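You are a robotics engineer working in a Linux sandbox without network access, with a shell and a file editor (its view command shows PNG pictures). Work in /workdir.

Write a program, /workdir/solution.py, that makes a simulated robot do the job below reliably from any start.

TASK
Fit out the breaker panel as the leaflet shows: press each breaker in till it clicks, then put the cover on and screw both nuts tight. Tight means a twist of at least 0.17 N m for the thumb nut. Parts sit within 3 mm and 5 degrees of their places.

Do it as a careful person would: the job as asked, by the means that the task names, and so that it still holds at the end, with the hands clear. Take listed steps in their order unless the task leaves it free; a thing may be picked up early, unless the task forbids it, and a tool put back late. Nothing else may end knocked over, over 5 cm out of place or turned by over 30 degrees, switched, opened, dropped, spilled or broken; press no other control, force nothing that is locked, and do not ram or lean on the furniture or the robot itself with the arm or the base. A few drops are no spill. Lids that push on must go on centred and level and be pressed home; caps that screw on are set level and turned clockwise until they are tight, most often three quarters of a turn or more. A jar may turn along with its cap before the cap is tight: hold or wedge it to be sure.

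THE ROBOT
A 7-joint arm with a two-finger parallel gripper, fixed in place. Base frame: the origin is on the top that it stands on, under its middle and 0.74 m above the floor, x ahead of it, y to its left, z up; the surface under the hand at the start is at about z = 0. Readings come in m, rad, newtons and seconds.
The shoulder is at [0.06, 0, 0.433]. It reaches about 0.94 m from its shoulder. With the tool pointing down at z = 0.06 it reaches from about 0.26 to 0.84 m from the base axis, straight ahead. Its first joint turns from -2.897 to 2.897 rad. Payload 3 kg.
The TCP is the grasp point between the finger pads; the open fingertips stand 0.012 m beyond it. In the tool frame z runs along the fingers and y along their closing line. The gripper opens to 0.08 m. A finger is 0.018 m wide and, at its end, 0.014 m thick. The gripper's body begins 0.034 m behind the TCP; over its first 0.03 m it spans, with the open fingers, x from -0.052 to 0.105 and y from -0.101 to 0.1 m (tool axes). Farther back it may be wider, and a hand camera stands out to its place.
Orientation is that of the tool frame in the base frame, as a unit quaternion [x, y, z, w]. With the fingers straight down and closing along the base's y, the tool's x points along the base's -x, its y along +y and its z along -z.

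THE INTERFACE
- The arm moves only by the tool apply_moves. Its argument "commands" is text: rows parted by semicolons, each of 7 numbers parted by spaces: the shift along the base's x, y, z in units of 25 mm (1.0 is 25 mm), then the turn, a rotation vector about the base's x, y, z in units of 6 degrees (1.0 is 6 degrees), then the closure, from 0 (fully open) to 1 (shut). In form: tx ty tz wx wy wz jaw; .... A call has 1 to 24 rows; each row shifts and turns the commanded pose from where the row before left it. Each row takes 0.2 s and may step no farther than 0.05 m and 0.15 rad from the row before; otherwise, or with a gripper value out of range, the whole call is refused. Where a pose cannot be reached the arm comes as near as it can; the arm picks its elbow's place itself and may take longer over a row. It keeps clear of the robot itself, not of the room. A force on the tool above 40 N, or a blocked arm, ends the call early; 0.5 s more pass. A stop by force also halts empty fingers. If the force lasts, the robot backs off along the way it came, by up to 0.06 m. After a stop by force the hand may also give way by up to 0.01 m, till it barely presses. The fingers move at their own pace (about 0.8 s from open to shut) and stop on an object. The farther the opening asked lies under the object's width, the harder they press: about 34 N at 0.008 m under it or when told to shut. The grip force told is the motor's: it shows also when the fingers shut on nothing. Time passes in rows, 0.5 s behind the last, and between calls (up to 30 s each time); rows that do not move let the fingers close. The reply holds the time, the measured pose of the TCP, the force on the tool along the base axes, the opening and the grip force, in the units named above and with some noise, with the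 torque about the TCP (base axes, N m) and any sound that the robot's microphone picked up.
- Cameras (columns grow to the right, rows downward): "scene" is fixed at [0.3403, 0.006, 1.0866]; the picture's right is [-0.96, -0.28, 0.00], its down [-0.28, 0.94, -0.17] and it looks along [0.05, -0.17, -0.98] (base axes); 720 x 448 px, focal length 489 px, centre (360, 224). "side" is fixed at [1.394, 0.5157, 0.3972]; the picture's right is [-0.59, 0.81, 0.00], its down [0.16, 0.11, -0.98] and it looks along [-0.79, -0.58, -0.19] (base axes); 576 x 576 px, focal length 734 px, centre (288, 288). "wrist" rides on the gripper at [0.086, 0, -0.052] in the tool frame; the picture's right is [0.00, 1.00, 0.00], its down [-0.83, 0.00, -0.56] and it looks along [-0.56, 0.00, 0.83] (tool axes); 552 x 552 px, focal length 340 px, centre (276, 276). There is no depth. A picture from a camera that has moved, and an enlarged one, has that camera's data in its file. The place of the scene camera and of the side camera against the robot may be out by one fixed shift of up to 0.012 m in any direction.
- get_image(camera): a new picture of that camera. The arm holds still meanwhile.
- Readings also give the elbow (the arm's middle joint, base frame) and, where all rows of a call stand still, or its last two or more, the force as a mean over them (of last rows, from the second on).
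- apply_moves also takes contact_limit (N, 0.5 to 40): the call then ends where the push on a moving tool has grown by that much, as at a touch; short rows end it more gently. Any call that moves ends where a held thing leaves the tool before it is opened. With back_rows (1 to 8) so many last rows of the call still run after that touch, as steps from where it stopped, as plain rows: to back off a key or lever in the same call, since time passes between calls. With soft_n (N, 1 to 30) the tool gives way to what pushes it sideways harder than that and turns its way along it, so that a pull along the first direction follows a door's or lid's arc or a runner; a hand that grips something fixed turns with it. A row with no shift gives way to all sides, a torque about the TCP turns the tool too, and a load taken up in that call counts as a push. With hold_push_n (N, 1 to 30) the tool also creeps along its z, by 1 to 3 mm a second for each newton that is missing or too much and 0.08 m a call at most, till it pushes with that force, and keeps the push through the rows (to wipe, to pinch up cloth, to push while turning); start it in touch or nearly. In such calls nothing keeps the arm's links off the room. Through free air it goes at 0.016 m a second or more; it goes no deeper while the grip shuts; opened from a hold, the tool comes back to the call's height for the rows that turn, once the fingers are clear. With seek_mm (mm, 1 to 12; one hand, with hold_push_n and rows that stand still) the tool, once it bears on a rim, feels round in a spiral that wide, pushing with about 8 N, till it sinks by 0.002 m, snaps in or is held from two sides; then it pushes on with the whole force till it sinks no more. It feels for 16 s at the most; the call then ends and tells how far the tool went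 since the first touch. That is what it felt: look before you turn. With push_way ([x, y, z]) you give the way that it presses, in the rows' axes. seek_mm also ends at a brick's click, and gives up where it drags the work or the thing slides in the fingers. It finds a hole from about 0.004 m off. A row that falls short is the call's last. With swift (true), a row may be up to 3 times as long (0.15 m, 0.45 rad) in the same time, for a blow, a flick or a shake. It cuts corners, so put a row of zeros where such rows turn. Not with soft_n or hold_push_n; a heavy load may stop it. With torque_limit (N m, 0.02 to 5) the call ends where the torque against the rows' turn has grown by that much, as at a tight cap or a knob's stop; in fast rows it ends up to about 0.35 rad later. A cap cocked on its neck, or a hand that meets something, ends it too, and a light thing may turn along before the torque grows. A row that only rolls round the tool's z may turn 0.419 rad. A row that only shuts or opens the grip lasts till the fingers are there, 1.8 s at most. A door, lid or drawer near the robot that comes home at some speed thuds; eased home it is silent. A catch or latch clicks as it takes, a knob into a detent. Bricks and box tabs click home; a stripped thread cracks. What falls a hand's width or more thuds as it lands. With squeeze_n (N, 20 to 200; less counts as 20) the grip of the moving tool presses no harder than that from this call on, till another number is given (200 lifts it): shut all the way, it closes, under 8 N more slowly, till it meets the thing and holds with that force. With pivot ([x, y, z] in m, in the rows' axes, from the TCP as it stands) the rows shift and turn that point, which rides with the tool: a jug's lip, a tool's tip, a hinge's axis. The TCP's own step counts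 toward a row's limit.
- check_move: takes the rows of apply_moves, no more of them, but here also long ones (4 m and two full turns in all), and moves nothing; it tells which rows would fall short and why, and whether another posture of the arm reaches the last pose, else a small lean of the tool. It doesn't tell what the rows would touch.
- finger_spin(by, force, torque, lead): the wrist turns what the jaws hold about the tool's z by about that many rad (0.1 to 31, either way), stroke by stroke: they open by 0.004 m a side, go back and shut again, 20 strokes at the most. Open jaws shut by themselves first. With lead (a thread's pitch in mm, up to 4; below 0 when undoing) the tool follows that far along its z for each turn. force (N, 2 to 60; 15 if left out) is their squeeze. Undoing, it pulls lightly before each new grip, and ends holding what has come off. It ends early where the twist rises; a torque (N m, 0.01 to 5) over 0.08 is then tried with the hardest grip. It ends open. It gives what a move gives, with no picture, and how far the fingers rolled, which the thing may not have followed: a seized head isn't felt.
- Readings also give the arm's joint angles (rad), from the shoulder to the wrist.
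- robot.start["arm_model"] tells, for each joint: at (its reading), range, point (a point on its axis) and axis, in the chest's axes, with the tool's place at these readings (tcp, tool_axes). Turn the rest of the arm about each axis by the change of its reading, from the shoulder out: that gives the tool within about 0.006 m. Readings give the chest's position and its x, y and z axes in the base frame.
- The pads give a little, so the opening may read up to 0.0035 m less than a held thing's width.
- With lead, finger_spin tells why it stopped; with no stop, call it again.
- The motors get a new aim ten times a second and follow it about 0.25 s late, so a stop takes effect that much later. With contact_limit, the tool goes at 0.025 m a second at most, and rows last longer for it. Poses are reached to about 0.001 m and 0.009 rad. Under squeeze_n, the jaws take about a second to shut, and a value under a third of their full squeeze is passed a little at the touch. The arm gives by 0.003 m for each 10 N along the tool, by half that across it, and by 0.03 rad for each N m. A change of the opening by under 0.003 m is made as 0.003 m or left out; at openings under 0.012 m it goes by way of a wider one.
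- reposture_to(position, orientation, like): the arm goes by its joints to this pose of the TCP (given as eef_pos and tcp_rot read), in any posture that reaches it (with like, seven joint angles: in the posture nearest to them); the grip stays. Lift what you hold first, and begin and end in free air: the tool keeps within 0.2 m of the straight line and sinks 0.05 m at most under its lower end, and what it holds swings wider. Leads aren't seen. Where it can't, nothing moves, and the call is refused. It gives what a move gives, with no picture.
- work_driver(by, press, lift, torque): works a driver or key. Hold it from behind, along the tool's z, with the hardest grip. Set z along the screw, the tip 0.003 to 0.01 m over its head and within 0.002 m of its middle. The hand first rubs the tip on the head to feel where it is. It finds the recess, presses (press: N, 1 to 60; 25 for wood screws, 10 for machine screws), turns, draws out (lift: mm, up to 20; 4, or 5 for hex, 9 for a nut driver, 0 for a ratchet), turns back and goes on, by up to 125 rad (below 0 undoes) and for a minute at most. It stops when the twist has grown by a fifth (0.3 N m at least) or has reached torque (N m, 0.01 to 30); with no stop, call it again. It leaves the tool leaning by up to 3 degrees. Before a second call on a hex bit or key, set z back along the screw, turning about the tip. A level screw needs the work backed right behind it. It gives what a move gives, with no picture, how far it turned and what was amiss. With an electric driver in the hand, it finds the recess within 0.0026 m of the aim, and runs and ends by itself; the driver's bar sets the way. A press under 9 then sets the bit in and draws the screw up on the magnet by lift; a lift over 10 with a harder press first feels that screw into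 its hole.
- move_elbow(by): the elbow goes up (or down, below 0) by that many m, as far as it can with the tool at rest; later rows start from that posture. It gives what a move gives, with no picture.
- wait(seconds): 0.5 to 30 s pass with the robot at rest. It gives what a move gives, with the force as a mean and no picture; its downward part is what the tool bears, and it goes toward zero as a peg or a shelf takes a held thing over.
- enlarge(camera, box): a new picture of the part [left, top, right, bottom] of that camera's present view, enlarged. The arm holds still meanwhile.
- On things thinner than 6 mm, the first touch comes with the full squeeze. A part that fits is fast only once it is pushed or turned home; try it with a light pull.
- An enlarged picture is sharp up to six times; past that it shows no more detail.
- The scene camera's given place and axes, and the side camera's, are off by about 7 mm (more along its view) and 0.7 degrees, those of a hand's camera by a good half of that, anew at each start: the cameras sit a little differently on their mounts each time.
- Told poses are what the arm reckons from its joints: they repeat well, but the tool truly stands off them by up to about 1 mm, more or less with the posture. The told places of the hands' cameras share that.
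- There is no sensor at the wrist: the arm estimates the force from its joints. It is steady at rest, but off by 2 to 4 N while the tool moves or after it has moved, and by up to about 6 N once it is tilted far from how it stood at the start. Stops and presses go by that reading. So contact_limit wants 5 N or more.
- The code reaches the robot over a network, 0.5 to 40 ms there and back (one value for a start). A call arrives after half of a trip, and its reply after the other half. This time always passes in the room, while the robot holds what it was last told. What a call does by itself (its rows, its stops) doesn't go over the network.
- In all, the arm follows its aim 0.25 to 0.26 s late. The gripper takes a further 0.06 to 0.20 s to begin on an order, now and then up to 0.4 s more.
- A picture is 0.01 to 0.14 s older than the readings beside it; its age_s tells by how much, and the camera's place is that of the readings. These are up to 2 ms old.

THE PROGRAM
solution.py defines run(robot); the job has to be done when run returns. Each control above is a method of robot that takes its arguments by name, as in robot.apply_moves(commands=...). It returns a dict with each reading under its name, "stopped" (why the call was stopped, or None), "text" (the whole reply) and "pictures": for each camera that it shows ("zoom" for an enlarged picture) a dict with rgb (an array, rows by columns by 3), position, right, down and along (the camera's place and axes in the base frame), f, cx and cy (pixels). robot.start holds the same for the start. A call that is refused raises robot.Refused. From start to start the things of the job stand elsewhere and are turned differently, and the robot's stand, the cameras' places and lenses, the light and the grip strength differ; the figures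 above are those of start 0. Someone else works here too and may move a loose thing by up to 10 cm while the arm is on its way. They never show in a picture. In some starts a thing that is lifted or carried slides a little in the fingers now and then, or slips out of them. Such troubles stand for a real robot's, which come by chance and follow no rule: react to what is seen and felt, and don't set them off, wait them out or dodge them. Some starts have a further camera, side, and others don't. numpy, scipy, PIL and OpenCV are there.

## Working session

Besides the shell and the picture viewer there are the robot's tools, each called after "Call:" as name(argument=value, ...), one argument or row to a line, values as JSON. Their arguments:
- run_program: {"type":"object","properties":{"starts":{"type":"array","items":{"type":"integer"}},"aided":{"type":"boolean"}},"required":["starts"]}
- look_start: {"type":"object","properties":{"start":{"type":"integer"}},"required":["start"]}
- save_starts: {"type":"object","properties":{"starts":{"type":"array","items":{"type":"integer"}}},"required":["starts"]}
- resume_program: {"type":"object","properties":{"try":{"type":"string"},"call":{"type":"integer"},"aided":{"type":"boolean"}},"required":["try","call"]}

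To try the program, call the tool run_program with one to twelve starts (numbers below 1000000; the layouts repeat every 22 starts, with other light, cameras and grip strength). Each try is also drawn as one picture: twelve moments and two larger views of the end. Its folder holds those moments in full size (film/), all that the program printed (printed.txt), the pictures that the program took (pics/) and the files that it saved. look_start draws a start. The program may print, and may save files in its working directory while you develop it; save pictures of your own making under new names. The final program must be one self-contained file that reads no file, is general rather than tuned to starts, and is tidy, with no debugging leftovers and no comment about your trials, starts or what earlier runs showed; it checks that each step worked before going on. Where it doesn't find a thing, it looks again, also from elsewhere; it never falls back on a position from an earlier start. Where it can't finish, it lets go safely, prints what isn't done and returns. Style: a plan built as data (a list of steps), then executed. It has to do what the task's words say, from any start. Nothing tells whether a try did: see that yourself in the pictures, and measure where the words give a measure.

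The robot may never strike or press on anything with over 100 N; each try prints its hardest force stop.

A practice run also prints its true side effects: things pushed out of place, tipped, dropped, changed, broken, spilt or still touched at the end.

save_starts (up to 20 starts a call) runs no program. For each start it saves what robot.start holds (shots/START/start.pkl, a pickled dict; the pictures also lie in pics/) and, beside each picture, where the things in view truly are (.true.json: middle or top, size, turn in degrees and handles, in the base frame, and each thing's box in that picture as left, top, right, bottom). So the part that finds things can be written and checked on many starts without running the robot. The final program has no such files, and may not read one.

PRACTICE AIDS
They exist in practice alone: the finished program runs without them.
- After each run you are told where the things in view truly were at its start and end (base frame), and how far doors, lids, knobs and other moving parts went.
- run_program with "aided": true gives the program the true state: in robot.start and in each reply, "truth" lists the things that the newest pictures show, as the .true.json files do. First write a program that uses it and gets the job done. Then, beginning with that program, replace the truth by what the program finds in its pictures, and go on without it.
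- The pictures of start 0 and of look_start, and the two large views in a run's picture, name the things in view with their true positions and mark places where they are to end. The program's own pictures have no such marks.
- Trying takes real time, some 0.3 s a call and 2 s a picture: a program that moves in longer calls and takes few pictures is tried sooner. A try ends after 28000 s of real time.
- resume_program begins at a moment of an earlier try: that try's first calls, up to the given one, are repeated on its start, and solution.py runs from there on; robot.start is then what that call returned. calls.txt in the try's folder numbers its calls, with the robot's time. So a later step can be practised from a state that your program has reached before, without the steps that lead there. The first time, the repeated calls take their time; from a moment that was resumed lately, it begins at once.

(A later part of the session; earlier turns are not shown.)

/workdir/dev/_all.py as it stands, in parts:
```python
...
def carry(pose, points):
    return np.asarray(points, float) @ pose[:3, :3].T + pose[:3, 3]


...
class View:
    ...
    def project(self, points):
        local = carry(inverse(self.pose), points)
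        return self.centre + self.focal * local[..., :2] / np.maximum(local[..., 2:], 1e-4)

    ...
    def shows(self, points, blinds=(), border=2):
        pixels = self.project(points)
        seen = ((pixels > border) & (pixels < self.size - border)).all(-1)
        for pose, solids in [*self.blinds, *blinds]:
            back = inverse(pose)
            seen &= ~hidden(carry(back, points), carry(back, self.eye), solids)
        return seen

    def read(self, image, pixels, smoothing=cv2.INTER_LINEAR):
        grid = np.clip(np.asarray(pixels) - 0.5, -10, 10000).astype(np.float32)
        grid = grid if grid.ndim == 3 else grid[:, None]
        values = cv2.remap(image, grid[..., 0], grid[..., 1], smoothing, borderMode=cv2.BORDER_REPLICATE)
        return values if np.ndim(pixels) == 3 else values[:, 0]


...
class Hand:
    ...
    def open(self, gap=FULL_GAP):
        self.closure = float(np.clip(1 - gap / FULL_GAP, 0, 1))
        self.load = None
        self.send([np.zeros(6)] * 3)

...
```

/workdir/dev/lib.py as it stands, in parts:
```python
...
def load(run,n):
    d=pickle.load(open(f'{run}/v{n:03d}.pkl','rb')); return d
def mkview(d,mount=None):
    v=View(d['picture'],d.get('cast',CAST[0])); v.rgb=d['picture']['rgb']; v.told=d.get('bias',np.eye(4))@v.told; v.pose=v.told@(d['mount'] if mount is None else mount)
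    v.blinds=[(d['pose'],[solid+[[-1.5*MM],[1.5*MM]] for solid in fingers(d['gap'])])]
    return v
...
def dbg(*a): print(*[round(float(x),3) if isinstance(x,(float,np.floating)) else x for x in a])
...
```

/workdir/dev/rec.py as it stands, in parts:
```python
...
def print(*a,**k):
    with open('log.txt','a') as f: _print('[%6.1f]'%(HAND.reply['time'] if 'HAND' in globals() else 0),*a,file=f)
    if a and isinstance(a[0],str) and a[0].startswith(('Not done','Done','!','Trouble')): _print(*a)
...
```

View /workdir/runs/043_start35/film.png

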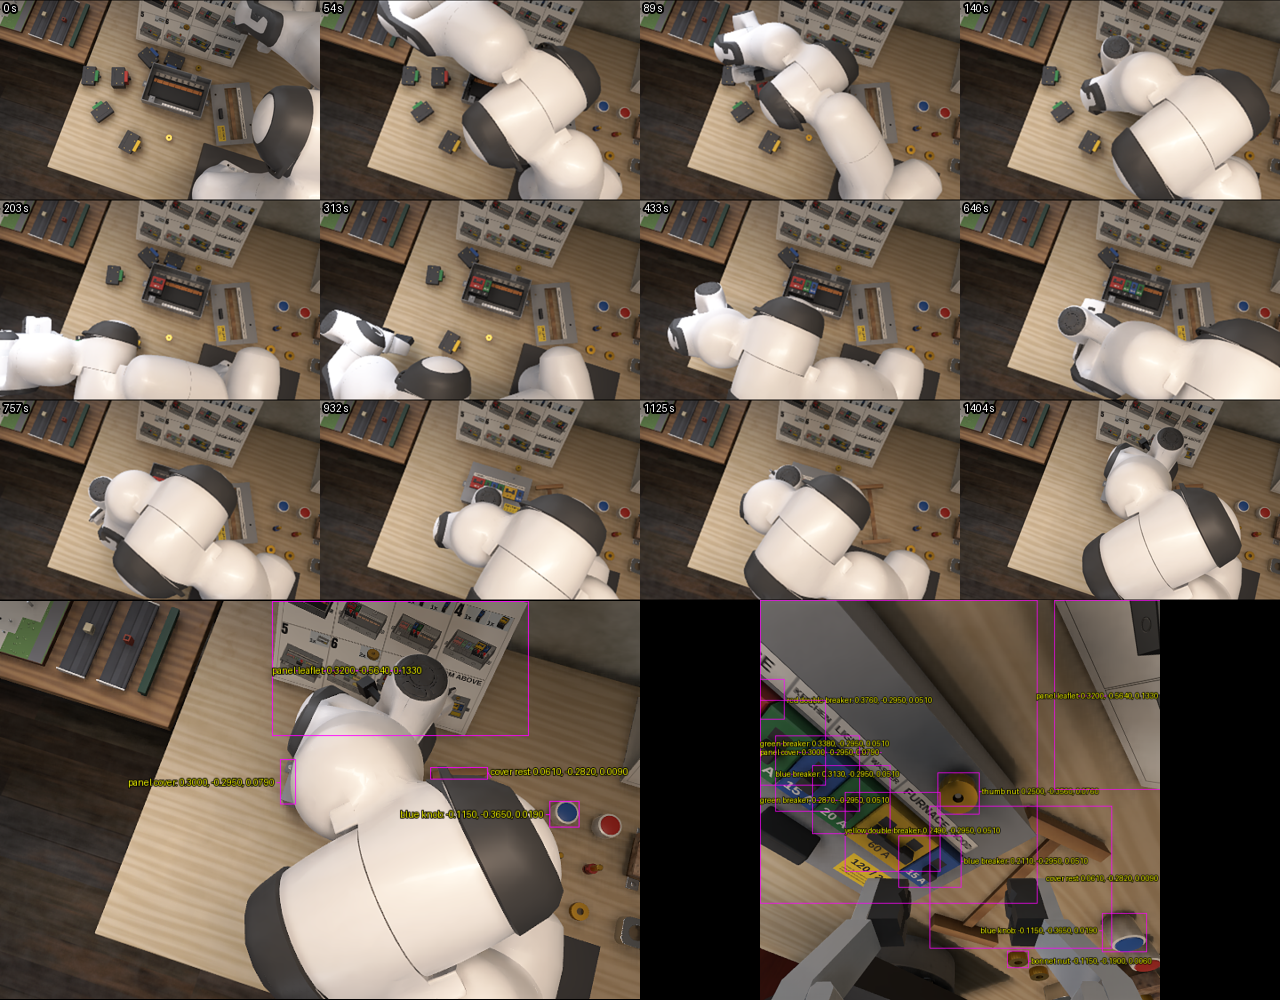

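```bash
cd /workdir && cat src/b_shapes.py src/c_vision.py src/d_find.py
```

```text
# ---------------------------------------------------------------- the kit (figures in mm)

def box(x0, x1, y0, y1, z0, z1):
    return np.array([[x0, y0, z0], [x1, y1, z1]]) * MM


def corners(solid):
    return np.array(list(product(*np.transpose(solid))))


def line(a, b):
    return [np.array([a, b]) * MM]


def outline(points):
    points = np.array(points) * MM
    return list(np.stack([points, np.roll(points, -1, 0)], 1))


def rectangle(x0, x1, y0, y1, z):
    return outline([(x0, y0, z), (x1, y0, z), (x1, y1, z), (x0, y1, z)])


def ring(centre, radius, u=X, v=Y, sides=12):
    angles = np.arange(sides)[:, None] * 2 * np.pi / sides
    radius *= 1 + (np.pi / sides) ** 2 / 3
    return outline(np.array(centre) + radius * (np.cos(angles) * u + np.sin(angles) * v))


def uprights(xs, ys, z0, z1):
    return [line((x, y, z0), (x, y, z1))[0] for x in xs for y in ys]


@dataclass
class Shape:
    edges: list                                  # what shows in a picture
    solids: list                                 # what hides edges
    hull: list                                   # what the hand keeps clear of
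    rounded: int = 0                             # so many of the first edges are not sharp

    @property
    def middle(self):
        return (np.min(self.hull, (0, 1)) + np.max(self.hull, (0, 1))) / 2


PITCH = 25.4 * MM
TRAY_Z = 13.2 * MM
RIM_Z = 66.3 * MM
STUD_Z = 79.5 * MM
STUDS = {"front": (-80, -61), "back": (50, 61)}
SHOULDER_Z = 52 * MM
BREAKER_HEIGHT = 74 * MM
RIVETS = ((28, 22), (27, 44), (-12, 44), (-28, 20))
PLATE = 2 * MM
COVER_REST = box(-118, 118, -55, 55, -18, 0)
COVER_REST_Z = 18 * MM
HANDLE_Y = -52 * MM
STICKER = (45, 105.2, -68.9, -40.8)
NUT_RADIUS = 12.1 * MM
NUT_HEIGHT = 14 * MM
NUT_FLIP = shift(z=18 * MM) @ turn(X, np.pi)
NUT_GRIP = 15.5 * MM     # the TCP over the foot of a nut that is turned


def panel_shape():
    edges = (rectangle(-119, 119, -78, 78, 66.3) + rectangle(-116, 116, -75, 75, 66.3)
             + rectangle(-119, 119, -78, 78, 0) + rectangle(-100.2, 100.2, 17.8, 32.2, 13.4)
             + rectangle(-39.8, 89.8, -65.9, -57.1, 17) + rectangle(-101.7, 101.7, 45.7, 62.1, 3.6))
    solids = [box(-119, 119, -78, -75, 0, 66.3), box(-119, 119, 75, 78, 0, 66.3),
              box(-119, -116, -78, 78, 0, 66.3), box(116, 119, -78, 78, 0, 66.3),
              box(-119, 119, -78, 78, -5, 3.6), box(-39.8, 89.8, -65.9, -57.1, 0, 17)]
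    solids += [box(-108, 108, -43, -38.5, 0, 20), box(-108, 108, 38.5, 43, 0, 20),
               box(-108, -102, -43, 43, 0, 20), box(102, 108, -43, 43, 0, 20)]
    hull = solids[:4] + [box(-119, 119, -78, 78, 0, 23), box(-141, 141, -12, 12, 0, 2), box(-136, 136, -5, 5, 0, 4.7)]
    for x in (np.arange(8) - 3.5) * PITCH / MM:
        solids.append(box(x - 1.3, x + 1.3, 17, 33, 0, 23))
    for x, y in STUDS.values():
        inner, outer = np.sign(y) * 52, np.sign(y) * 75
        edges += rectangle(x - 11, x + 11, inner, outer, 66.3) + ring((x, y, 79.5), 2)
        fittings = [box(x - 11, x + 11, *sorted((inner, outer)), 64, 66.3),
                    box(x - 2.7, x + 2.7, y - 2.7, y + 2.7, 60, 79.3)]
        solids += fittings
        hull += fittings
    return Shape(edges, solids, hull)


def breaker_shape(poles):
    """Origin under the middle, x across, y towards the bus bar, z towards the toggle."""
    half = poles * 12.7 - 0.45
    toggle = poles * 12.7 - 8.7
    solids = [box(-half, half, -38, 38, 0, 52), box(-half, half, -22, 22, 52, 64.7),
              box(-toggle, toggle, -3, 5, 64.7, 74)]
    side = half - 0.15
    rounded = (rectangle(-side, side, -37.8, 37.8, 51.8) + rectangle(-side, side, -37.8, 37.8, 1.6)
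               + uprights((-side, side), (-37.8, 37.8), 3, 52)
               + rectangle(-side, side, -21.9, 21.9, 64.5) + uprights((-side, side), (-21.9, 21.9), 52, 64))
    sharp = [line((-half, y, 52), (half, y, 52))[0] for y in (-22, 22)]
    for x, (y, z) in product((-half - 0.1, half + 0.1), RIVETS):
        sharp += ring((x, y, z), 2.15, Y, Z)
    return Shape(rounded + sharp, solids, solids, len(rounded))


def cover_shape():
    rounded = (rectangle(-120.9, 120.9, -79.9, 79.9, 1.9) + rectangle(-120.9, 120.9, -79.9, 79.9, 0.1)
               + rectangle(-103, 103, -23.7, 23.7, 1.9) + rectangle(-103, 103, -23.7, 23.7, 0.1)
               + rectangle(-19.6, 19.6, -57.7, -46.3, 23.4) + uprights((-19.6, 19.6), (-57.7, -46.3), 4, 22))
    sharp = rectangle(-101.2, 101.2, 26.6, 39.7, 2) + rectangle(*STICKER, 2)
    for x, y in STUDS.values():
        sharp += ring((x, y, 2), 3.6)
    solids = [box(-121, 121, -80, -23.7, 0, 2), box(-121, 121, 23.7, 80, 0, 2),
              box(-121, -103, -80, 80, 0, 2), box(103, 121, -80, 80, 0, 2), box(-20, 20, -58, -46, 0, 24)]
    return Shape(rounded + sharp, solids, [box(-121, 121, -80, 80, 0, 2), solids[-1]], len(rounded))


def nut_shape():
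    """Origin under the collar, which goes against the cover."""
    edges = [edge for z, radius, sides in ((14, 3.1, 12), (14, 11.9, 24), (4, 11.9, 24), (0, 6.85, 16), (0, 3.1, 12))
             for edge in ring((0, 0, z), radius, sides=sides)]
    solids = [box(-x, x, -y, y, 4, 14) for x, y in ((11.7, 3.2), (10.5, 6), (8.6, 8.6), (6, 10.5), (3.2, 11.7))]
    return Shape(edges, solids + [box(-4.8, 4.8, -4.8, 4.8, 0, 4)], [box(-12.5, 12.5, -12.5, 12.5, 0, 14)])


def leaflet_shape():
    """The printed face, x across it and y up it from the middle of its foot."""
    edges = rectangle(-210, 210, 0, 303, 0) + rectangle(-202, 202, 7, 273, 0) + line((-202, 140, 0), (202, 140, 0))
    for x in (-101, 0, 101):
        edges += line((x, 7, 0), (x, 273, 0))
    return Shape(edges, [box(-210, 210, 0, 303, -3, 0)], [box(-214, 214, -4, 307, -150, 4)])


LEAFLET = leaflet_shape()
LEAFLET_LEAN = turn(X, 60 * DEG)
PANEL = panel_shape()
COVER = cover_shape()
NUT = nut_shape()
POLES = {"red": 2, "yellow": 2, "green": 1, "blue": 1}
BREAKERS = {colour: breaker_shape(poles) for colour, poles in POLES.items()}
SHAPES = {**BREAKERS, "cover": COVER, "nut": NUT}
KIT = {"cover": 1, "red": 1, "yellow": 1, "green": 2, "blue": 2, "nut": 2}


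# ---------------------------------------------------------------- pictures and edge fitting

def hidden(points, eye, solids):
    """Which points lie behind one of the boxes, seen from the eye."""
    solids = np.asarray(solids) + [[0.3 * MM], [-0.3 * MM]]
    way = eye - points
    way[np.abs(way) < 1e-9] = 1e-9
    enter, leave = 0.0, 1.0
    for k in range(3):
        low, high = ((solids[:, side, k, None] - points[:, k]) / way[:, k] for side in (0, 1))
        enter, leave = np.maximum(enter, np.minimum(low, high)), np.minimum(leave, np.maximum(low, high))
    return (enter < leave).any(0)


def ramp(value, low, high):
    return np.clip((value - low) / (high - low), 0, 1)


class View:
    """A picture, its camera, and the things that block its sight as (pose, boxes)."""

    def __init__(self, picture, cast=0.0):
        rgb = np.asarray(picture["rgb"], np.float32)
        self.size = np.array(rgb.shape[1::-1])
        self.cast = cast
        self.focal = float(picture["f"])
        self.centre = np.array([picture["cx"], picture["cy"]], float)
        axes = np.array([picture["right"], picture["down"], picture["along"]]).T
        self.told = frame(picture["position"], Rotation.from_matrix(axes).as_matrix())
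        self.pose = self.told
        self.blinds = []
        smooth = cv2.GaussianBlur(rgb, (0, 0), 0.7)
        self.tone = np.sqrt(smooth + 8)
        red, green, blue = np.log(smooth + 12).transpose(2, 0, 1)
        # Lightness, red against blue, and green against both: a colour cast only shifts these.
        self.tint = np.dstack([(red + green + blue) / 3, red - blue, 2 * green - red - blue])

    @property
    def eye(self):
        return self.pose[:3, 3]

    @cached_property
    def colours(self):
        """How much each pixel looks like each kind of part, and like a breaker's grey body."""
        light, warm, green = (self.tint - np.float32(self.cast)).transpose(2, 0, 1)
        gold = ramp(green, 0.17, 0.37) * ramp(warm, 0.5, 0.8)
        bounce = 0.17 * ramp(-light, -4.3, -3.8)      # a face in the shade takes on the table's colour
        return {"red": ramp(-green, 0.3, 0.5), "green": ramp(green, 0.25, 0.45) * ramp(-warm, -0.5, -0.3),
                "blue": ramp(-warm, 0.28, 0.52) * ramp(-green, -0.4, -0.2), "yellow": gold, "nut": gold, "cover": gold,
                "body": ramp(bounce - warm, -0.24, -0.1) * ramp(warm, -0.6, -0.4) * ramp(-np.abs(green), -0.4, -0.25)}

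    def within(self, pose):
        """The same view, told in the frame of a pose."""
        moved = copy(self)
        moved.pose = inverse(pose) @ self.pose
        moved.blinds = [(inverse(pose) @ place, solids) for place, solids in self.blinds]
        return moved

    def project(self, points):
        local = carry(inverse(self.pose), points)
        return self.centre + self.focal * local[..., :2] / np.maximum(local[..., 2:], 1e-4)

    def on_level(self, pixels, z):
        pixels = np.asarray(pixels, float)
        rays = np.concatenate([(pixels - self.centre) / self.focal, np.ones(pixels.shape[:-1] + (1,))], -1)
        rays = rays @ self.pose[:3, :3].T
        return self.eye + rays * (z - self.eye[2]) / np.minimum(rays[..., 2:], -1e-3)

    def scale(self, point):
        """Pixels to the metre at that point."""
        return self.focal / max((point - self.eye) @ self.pose[:3, 2], 0.02)

    def shows(self, points, blinds=(), border=2):
        pixels = self.project(points)
        seen = ((pixels > border) & (pixels < self.size - border)).all(-1)
        for pose, solids in [*self.blinds, *blinds]:
            back = inverse(pose)
            seen &= ~hidden(carry(back, points), carry(back, self.eye), solids)
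        return seen

    def read(self, image, pixels, smoothing=cv2.INTER_LINEAR):
        grid = np.clip(np.asarray(pixels) - 0.5, -10, 10000).astype(np.float32)
        grid = grid if grid.ndim == 3 else grid[:, None]
        values = cv2.remap(image, grid[..., 0], grid[..., 1], smoothing, borderMode=cv2.BORDER_REPLICATE)
        return values if np.ndim(pixels) == 3 else values[:, 0]


def match_edges(view, shape, pose, reach, blinds):
    """Points on the model's visible edges with the picture's edge that lies within reach of each."""
    edges = carry(pose, shape.edges)
    ends = view.project(edges)
    counts = np.clip(np.linalg.norm(ends[:, 1] - ends[:, 0], axis=1) / 4, 1, 70).astype(int)
    which = np.repeat(np.arange(len(edges)), counts)
    share = np.concatenate([(np.arange(n) + 0.5) / n for n in counts])[:, None]
    span = edges[which, 1] - edges[which, 0]
    points = edges[which, 0] + share * span
    seen = view.shows(points, [(pose, shape.solids), *blinds], reach + 2)
    points, span, rounded = points[seen], span[seen], which[seen] < shape.rounded
    if len(points) < 8:
        return None
    pixels = view.project(points)
    along = view.project(points + 1e-3 * span) - pixels
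    along /= np.linalg.norm(along, axis=1, keepdims=True) + 1e-12
    across = along[:, ::-1] * [-1, 1]
    steps = np.arange(-reach - 1, reach + 1.01, 0.5)
    track = pixels[:, None] + steps[:, None] * across[:, None]
    profile = sum(view.read(view.tone, track + side * along[:, None], cv2.INTER_CUBIC) for side in (-1.3, 0, 1.3))
    slope = np.linalg.norm(profile[:, 2:] - profile[:, :-2], axis=2) / 3
    inner, steps = slope[:, 1:-1], steps[2:-2]
    merit = np.sqrt(inner) * np.exp(-(steps / reach) ** 2) * (inner >= slope[:, :-2]) * (inner > slope[:, 2:])
    best, rows = merit.argmax(1), np.arange(len(points))
    before, peak, after = slope[rows, best], slope[rows, best + 1], slope[rows, best + 2]
    aside = steps[best] + np.clip(0.25 * (before - after) / np.minimum(before - 2 * peak + after, -1e-6), -0.5, 0.5)
    weight = ramp(peak, 0.1, 0.45) * (merit.max(1) > 0)
    model, eye = carry(inverse(pose), points), carry(inverse(pose), view.eye)
    # Where a rounded edge is not an outline, its place in the picture depends on the light.
    trust = np.where(rounded & hidden(model + 0.03 * (model - eye), eye, shape.solids), 0.1, 1)
    return model, pixels + aside[:, None] * across, across, weight, trust


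def edge_errors(view, pose, matches):
    """Misses in pixels, and how they change as the thing or the camera shifts and turns."""
    model, found, across = matches[:3]
    points = carry(pose, model)
    local = carry(inverse(view.pose), points)
    flat_on = local[:, :2] / local[:, 2:]
    miss = ((view.centre + view.focal * flat_on - found) * across).sum(1)
    pull = np.column_stack([across, -(across * flat_on).sum(1)]) * view.focal / local[:, 2:]
    in_base = pull @ view.pose[:3, :3].T
    return (miss, np.hstack([in_base, np.cross(points - pose[:3, 3], in_base)]),
            -np.hstack([pull, np.cross(local, pull)]))


def nudged(pose, six):
    """The pose shifted and turned about its own origin, along the base's axes."""
    return frame(pose[:3, 3] + six[:3], twist(six)[:3, :3] @ pose[:3, :3])


def offset(pose, goal):
    """The shift and turn that nudge a pose onto the goal."""
    return np.r_[goal[:3, 3] - pose[:3, 3], rotation_vector(goal[:3, :3] @ pose[:3, :3].T)]


@dataclass
class Fit:
    pose: np.ndarray
    support: float = 0.0     # share of the visible model edges that the picture confirms
    points: int = 0


def leeway(slide, spin, rise=0.3 * MM, tilt=0.2 * DEG):
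    return np.array([slide, slide, rise, tilt, tilt, spin])


def fit(views, shape, start, slack, blinds=(), reach=4 * MM, first=None, pivot=None):
    """Move a model onto the edges in the pictures; slack is how far the start may be off, at the pivot if one is given."""
    change, result, lever = np.zeros(6) if first is None else offset(start, first), Fit(start), np.eye(6)
    if pivot is not None:
        lever[:3, 3:] = np.cross(np.eye(3), pivot - start[:3, 3]).T
    stiffness = lever.T @ np.diag(4 / slack ** 2) @ lever
    for share in (1, 0.7, 0.45, 0.3, 0.2, 0.1, 0):
        pose = nudged(start, change)
        reaches = [np.clip(round(share * reach * v.scale(pose[:3, 3])), 2, 30) for v in views]
        found = [(v, r, match_edges(v, shape, pose, r, blinds)) for v, r in zip(views, reaches)]
        found = [entry for entry in found if entry[2]]
        if not found:
            return Fit(start)
        for _ in range(3):
            normal, pull, hits = stiffness, stiffness @ change, []
            for view, pixels, matches in found:
                miss, by_pose, _ = edge_errors(view, nudged(start, change), matches)
                weight = matches[3] * matches[4] / (1 + (miss / (0.3 * pixels)) ** 2)
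                normal = normal + by_pose.T @ (by_pose * weight[:, None])
                pull = pull + by_pose.T @ (weight * miss)
                hits.append(matches[3] * (np.abs(miss) < max(0.9, 0.4 * MM * view.scale(pose[:3, 3]))))
            change = change - np.linalg.solve(normal, pull)
        hits = np.concatenate(hits)
        result = Fit(nudged(start, change), hits.mean(), len(hits))
    return result


def best_fit(fits):
    return max(fits, key=lambda result: result.support * min(result.points, 100), default=Fit(np.eye(4)))


def search(views, shape, start, slack, blinds=(), hops=(9, 6, 3)):
    """Like fit, with fresh tries round the best one, since edges lie side by side."""
    best = fit(views, shape, start, slack, blinds, hops[0] * MM)
    for hop in np.array(hops) * MM:
        ways = [way * side for way in best.pose[:3, :3].T for side in (-1, 1) if np.abs(way) @ slack[:3] > hop / 2]
        if best.support < 0.9:
            best = best_fit([best, *(fit(views, shape, start, slack, blinds, 0.7 * hop, shift(*hop * way) @ best.pose)
                                     for way in ways)])
    return best


def calibrate(views, panel):
    """The wrist camera's place on its mount and the panel's pose, from views of the panel; and how many agree."""
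    stiffness = 4 / np.r_[leeway(0.05, 0.2, 1.5 * MM, 0.2 * DEG), [6 * MM] * 2, 12 * MM, [0.6 * DEG] * 3,
                          np.tile([0.1 * MM] * 3 + [0.02 * DEG] * 3, len(views))] ** 2
    state, fits = np.zeros(len(stiffness)), [Fit(panel)] * len(views)
    matches = [None] * len(views)
    for _ in range(2):
        for k, view in enumerate(views):
            view.pose = view.told @ twist(state[6:12])
            if fits[k].support < 0.82:
                again = search([view], PANEL, nudged(panel, state[:6]), leeway(0.03, 0.1, 0.012, 1 * DEG))
                if again.support > fits[k].support and again.points > 150:
                    fits[k], matches[k] = again, match_edges(view, PANEL, again.pose, 2, ())
        good = [k for k, each in enumerate(fits) if each.support > max(0.6, 0.87 * best_fit(fits).support)]
        for spread in (30, 10, 3, 1, 0.5, 0.5, 0.5):
            normal, pull = np.diag(stiffness), stiffness * state
            for k in good:
                own = slice(12 + 6 * k, 18 + 6 * k)
                views[k].pose = views[k].told @ twist(state[6:12] + state[own])
                miss, by_pose, by_camera = edge_errors(views[k], nudged(panel, state[:6]), matches[k])
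                slopes = np.zeros((len(miss), len(state)))
                slopes[:, :6], slopes[:, 6:12], slopes[:, own] = by_pose, by_camera, by_camera
                weight = matches[k][3] / (1 + (miss / spread) ** 2)
                normal += slopes.T @ (slopes * weight[:, None])
                pull += slopes.T @ (weight * miss)
            state -= np.linalg.solve(normal, pull)
    for view in views:
        view.pose = view.told @ twist(state[6:12])
    return twist(state[6:12]), nudged(panel, state[:6]), len(good)


# ---------------------------------------------------------------- finding things

LIGHT, WARM, GREEN = range(3)


def likely_places(view, z, centre, size, merit, count):
    """The best poses on a level for a pattern; merit(patch) scores it from the mean tints of rectangles."""
    step = 4 * MM
    ticks = np.arange(-size / 2, size / 2, step)
    grid = np.dstack([*np.meshgrid(ticks, ticks), np.zeros((len(ticks),) * 2)])
    found = []
    for yaw in np.arange(0, 360, 4) * DEG:
        level = flat(centre[0], centre[1], yaw, z)
        pixels = view.project(carry(level, grid))
        plan = view.read(view.tint, pixels)

        def patch(x0, x1, y0, y1):
            mean = cv2.blur(plan, (int((x1 - x0) * MM / step) | 1, int((y1 - y0) * MM / step) | 1))
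            return np.roll(mean, (-round((y0 + y1) / 2 * MM / step), -round((x0 + x1) / 2 * MM / step)), (0, 1))

        score = np.where(((pixels > 0) & (pixels < view.size)).all(-1), merit(patch), -9)
        for _ in range(2):
            row, column = np.unravel_index(score.argmax(), score.shape)
            found.append((score[row, column], level @ shift(ticks[column], ticks[row], -z)))
            score[max(row - 10, 0):row + 10, max(column - 10, 0):column + 10] = -9
    places = []
    for _, pose in sorted(found, key=lambda entry: -entry[0]):
        if len(places) < count and not any(near(pose, other, 15 * MM, 15 * DEG) for other in places):
            places.append(pose)
    return places


def panel_merit(patch):
    """A copper strip on a dark tray."""
    scores = []
    for x0, x1 in ((-98, -32), (-32, 32), (32, 98)):
        strip, tray, rail = patch(x0, x1, 20, 30), patch(x0, x1, -16, 12), patch(x0, x1, 37, 43)
        scores.append(np.minimum(strip[..., WARM] - np.maximum(tray[..., WARM], rail[..., WARM]), 0.6)
                      + 0.3 * np.clip(strip[..., LIGHT] - tray[..., LIGHT], -1, 0.5)
                      + 0.3 * np.clip(patch(x0, x1, -70, -46)[..., LIGHT] - tray[..., LIGHT], -1, 0.3))
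    ends = np.maximum(patch(-118, -106, 20, 30)[..., WARM], patch(106, 118, 20, 30)[..., WARM])
    return np.mean(scores, 0) + 0.5 * np.min(scores, 0) + 0.3 * np.minimum(patch(-98, 98, 20, 30)[..., WARM] - ends, 0.5)


def cover_merit(patch):
    """A grey plate with a yellow sticker, a black handle and a white strip."""
    plate = (patch(-110, -30, -72, -32) + patch(-110, 110, 46, 74)) / 2
    sticker, handle, strip = patch(50, 100, -65, -45), patch(-16, 16, -57, -47), patch(-98, 98, 29, 37)
    return (np.minimum(sticker[..., GREEN] - plate[..., GREEN], 0.7)
            + 0.5 * np.minimum(sticker[..., WARM] - plate[..., WARM], 1)
            + np.minimum(plate[..., LIGHT] - handle[..., LIGHT], 0.5)
            + 1.5 * np.minimum(strip[..., LIGHT] - plate[..., LIGHT], 0.3)
            - np.abs(strip[..., WARM] - plate[..., WARM]) / 2)


def find_panel(view):
    centre = view.on_level(view.centre, 0)
    places = likely_places(view, TRAY_Z, centre, 1.5, panel_merit, 5)
    return best_fit(fit([view], PANEL, place @ shift(x), leeway(0.03, 0.1, 8 * MM, 0.7 * DEG), reach=7 * MM)
                    for place in places for x in (-8 * MM, 0, 8 * MM))


def find_cover(view, around, blinds):
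    places = likely_places(view, COVER_REST_Z + PLATE, around, 0.9, cover_merit, 4)
    slack = leeway(0.03, 0.1, 3 * MM, 1 * DEG)
    rough = best_fit(fit([view], COVER, place @ shift(z=COVER_REST_Z), slack, blinds, 8 * MM) for place in places)
    return search([view], COVER, rough.pose, slack, blinds, (14, 7, 3)) if rough.support > 0.4 else rough


def find_leaflet(views, panel):
    """The leaflet behind the panel, by its eight dark drawings on light paper."""
    middles = np.array([(x, y, 0) for x in (-152, -51, 51, 152) for y in (58, 196)]) * MM
    drawings = middles[:, None] + np.array([(-22, 0, 0), (0, 0, 0), (22, 0, 0), (0, -14, 0), (0, 14, 0)]) * MM
    paper = middles[:, None] + np.array([(-25, -44, 0), (20, -44, 0), (-20, 45, 0), (-46, -30, 0), (46, 30, 0)]) * MM
    poses = np.array([panel @ flat(x, y, yaw) @ LEAFLET_LEAN for x, y, yaw in product(
        np.arange(-0.24, 0.24, 0.012), np.arange(0.09, 0.3, 0.008), np.arange(-24, 25, 3) * DEG)])
    spots = np.einsum("nij,kj->nki", poses[:, :3, :3], np.r_[paper, drawings].reshape(-1, 3)) + poses[:, None, :3, 3]
    score = np.zeros(len(poses))
    for view in views:
        pixels = view.project(spots)
        light = view.read(cv2.GaussianBlur(view.tint[..., LIGHT], (0, 0), 2), pixels).reshape(len(poses), 2, 8, -1).mean(3)
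        inside = ((pixels > 0) & (pixels < view.size)).reshape(len(poses), 2, 8, -1).all((1, 3))
        score += (np.clip(light[:, 0] - light[:, 1], -0.4, 0.4) * inside).sum(1)
    slack, blinds = leeway(0.03, 0.1, 3 * MM), [(panel, PANEL.solids[:5])]
    rough = best_fit(fit(views, LEAFLET, poses[k], slack, blinds, 8 * MM) for k in np.argsort(-score)[:6])
    rough = search(views, LEAFLET, rough.pose, slack, blinds, (14, 7))
    return best_fit(search(views, LEAFLET, rough.pose @ shift(x), slack, blinds, (7,)) for x in (-0.101, 0, 0.101))
```

```bash
cd /workdir && cat > dev/lint.py <<'EOF'
import ast,sys,re,glob
src=''.join(open(f).read() for f in sorted(glob.glob('/workdir/src/*.py')))
src=''.join(l for l in src.splitlines(True) if not l.lstrip().startswith('dbg('))
t=ast.parse(src)
loads={n.id for n in ast.walk(t) if isinstance(n,ast.Name) and isinstance(n.ctx,ast.Load)}|{n.attr for n in ast.walk(t) if isinstance(n,ast.Attribute) and isinstance(n.ctx,ast.Load)}
for n in ast.walk(t):
    if isinstance(n,(ast.FunctionDef,ast.ClassDef)) and n.name not in loads and not n.name.startswith('__'): print('unused def',n.name)
    if isinstance(n,(ast.Import,ast.ImportFrom)):
        for a in n.names:
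            if (a.asname or a.name) not in loads: print('unused import',a.name)
    if isinstance(n,ast.Attribute) and isinstance(n.ctx,ast.Store) and n.attr not in loads: print('unused attr',n.attr)
for n in t.body:
    if isinstance(n,ast.Assign):
        for x in ast.walk(n):
            if isinstance(x,ast.Name) and isinstance(x.ctx,ast.Store) and x.id not in loads: print('unused const',x.id)
for f in ast.walk(t):
    if isinstance(f,ast.FunctionDef):
        L={n.id for n in ast.walk(f) if isinstance(n,ast.Name) and isinstance(n.ctx,ast.Load)}
        S={n.id for n in ast.walk(f) if isinstance(n,ast.Name) and isinstance(n.ctx,ast.Store)}|{a.arg for a in f.args.args}
        for x in S-L-{'_','self'}: print('unused local',f.name,x)
W=int(sys.argv[1]) if len(sys.argv)>1 else 125
for f in sorted(glob.glob('/workdir/src/*.py')):
    for i,l in enumerate(open(f)):
        if len(l.rstrip())>W and not l.lstrip().startswith('dbg('): print(f.split('/')[-1],i+1,len(l.rstrip()),l.strip()[:170])
print(len(src.splitlines()),'lines')
EOF
python3 dev/lint.py 125; python3 - <<'EOF'
exec(open('/workdir/dev/lib.py').read())
best=None
for n in range(1,16):
    d=load('runs/043_start36',n); e=load('runs/043_start36',25)
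    v=mkview(d,e['mount']); L=e['bench'][1]
    pts=carry(L,np.array([(-.21,.303,0),(.21,.303,0),(.21,0,0),(-.21,0,0)]))
    if v.shows(pts).sum()>=(best[0] if best else 1): best=(v.shows(pts).sum(),n,v,pts)
print(best[:2]); v=best[2]
H=cv2.getPerspectiveTransform(np.float32(v.project(best[3])),np.float32([(0,0),(1050,0),(1050,757),(0,757)]))
cv2.imwrite('v/a.png',cv2.warpPerspective(v.rgb[...,::-1],H,(1050,757),flags=cv2.INTER_CUBIC))
EOF
```

```text
unused def run
unused const STUD_Z
unused const BREAKER_HEIGHT
unused local survey agreeing
f_hand.py 75 134 if not self.move(goal, stride, contact_limit=6) or near(self.pose, before, 2 * MM, 1) or near(self.pose, goal, 4 * MM, 1):
f_hand.py 103 126 raised = [self.arm.solve([shift(*(rise * Z + pull * way)) @ tool for tool, way in zip(tools, inward)], ends, 20, 0)[0]
f_hand.py 111 127 series.append([frame(place[:3, 3] + rise * Z, tool[:3, :3]) for place, tool in zip(places, self.arm.tools(blend))])
f_hand.py 114 129 return np.concatenate([ends, nodes[self.clearance(nodes, obstacles) > min(ROOM, self.clearance(ends, obstacles).min())]])
h_parts.py 23 127 ticks = [[solid[side, k]] if k == axis else solid[0, k] + (np.arange(counts[k]) + 0.5) * cell[k] for k in range(3)]
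h_parts.py 85 127 marks += [((x + aside, -30 + along, 52.5), (0.25, 0, 0)) for x in poles for aside, along in product((-1.8, 1.8), repeat=2)]
h_parts.py 91 130 evidence += ((view.read(view.tint, view.project(here)) - view.read(view.tint, view.project(there))) * weights)[seen].sum()
h_parts.py 119 128 hole, *face = view.read(view.tint, view.project(carry(found.pose, [(0, 0, NUT_HEIGHT), *skin(kind)[0][:16]])))[:, LIGHT]
h_parts.py 149 126 mask = cv2.morphologyEx((view.colours[kind] > 0.5).astype(np.uint8), cv2.MORPH_CLOSE, np.ones((bridge, bridge), np.uint8))
h_parts.py 223 126 up = max((side * axis for axis in pose[:3, :3].T[2 * (kind not in POLES):] for side in (-1, 1)), key=lambda axis: axis[2])
h_parts.py 231 126 poses = np.array([frame(crossing(sights)[0], axes) @ shift(*-spot) for axes in Rotation.random(2000, random).as_matrix()])
h_parts.py 270 129 level = fit(views, shape, swung(free.pose, shape.middle, swing), leeway(5 * MM, 4 * DEG, 5 * MM, 0.05 * DEG), blinds, 2 * MM)
j_bench.py 170 126 blob = min(blobs(close, kind), key=lambda each: np.linalg.norm(each[0] - expected) / each[1] ** 0.5, default=None)
j_bench.py 213 127 found = search([view], COVER, part.pose, leeway(0.01, 0.05, 3 * MM, 1 * DEG), blinds, (4,)) if part else Fit(np.eye(4))
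l_plan.py 44 128 holds = [Hold(grip, np.eye(4), grip.cost + 4 * (1 + grip.pose[2, 2])) for grip in grips(kind) if grip.pose[2, 2] < -0.8]
l_plan.py 55 131 return [grip for grip in choice if rest[2, :3] @ grip.pose[:3, 2] < -0.3 and lowest(rest @ grip.pose, grip.hand)[0] > 2.5 * MM]
l_plan.py 112 132 holds = [replace(hold, cost=hold.cost + 2 * ramp(-reach, -20 * MM, 0)) for hold, reach in zip(holds, spare) if reach > 2.5 * MM]
l_plan.py 153 136 poses = [(spot @ turn(Z, yaw * DEG) @ rest, cost) for spot, cost in free_spots(arm, bench, part, shun) for yaw in range(0, 360, 20)]
l_plan.py 198 127 room = bench.obstacles(part, table=False).clearance(shift(z=10 * MM) @ slides @ part.pose, part.shape.hull).reshape(16, -1)
l_plan.py 211 129 tips = [Grip(inverse(part.pose) @ flat(*top[:2], yaw * DEG, top[2] + TIP) @ DOWN @ turn(Y, lean * DEG), 0, abs(lean) / 20, 0)
l_plan.py 235 138 tools = [(turn(Z, yaw * DEG) @ DOWN @ turn(Y, lean * DEG), abs(lean) / 20) for yaw in range(0, 360, 10) for lean in range(-30, 31, 5)]
l_plan.py 236 133 tips = [Grip(inverse(part.pose) @ shift(*spot - max(carry(tool, ends), key=way.dot)) @ tool, 0, cost, 0) for tool, cost in tools]
m_carry.py 41 141 slants = [np.zeros(2)] + [slope * np.array([np.cos(angle), np.sin(angle)]) for slope in (0.3, 0.7) for angle in np.arange(8) * np.pi / 4]
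m_carry.py 58 131 if rechecked and fit([view], part.shape, part.pose, leeway(2 * MM, 1 * DEG, 1 * MM), bench.blinds(part), 2 * MM).support > 0.4:
m_carry.py 76 127 if not near(part.pose, hold.pose, 4 * MM, 5 * DEG) or bench.obstacles(part, table=False).clearance(tool, grip.hand)[0] < 0:
m_carry.py 135 128 plan = part.kind != "cover" and best_set_down(hand.arm, bench, part, [taken], rests(part.kind)[0], fitting_grips(part.kind))
n_fit.py 47 127 free, exact = search(views, part.shape, goal, slack, blinds, (4,)), fit(views, part.shape, goal, slack / 6, blinds, 2 * MM)
2331 lines
(np.int64(3), 1)
```

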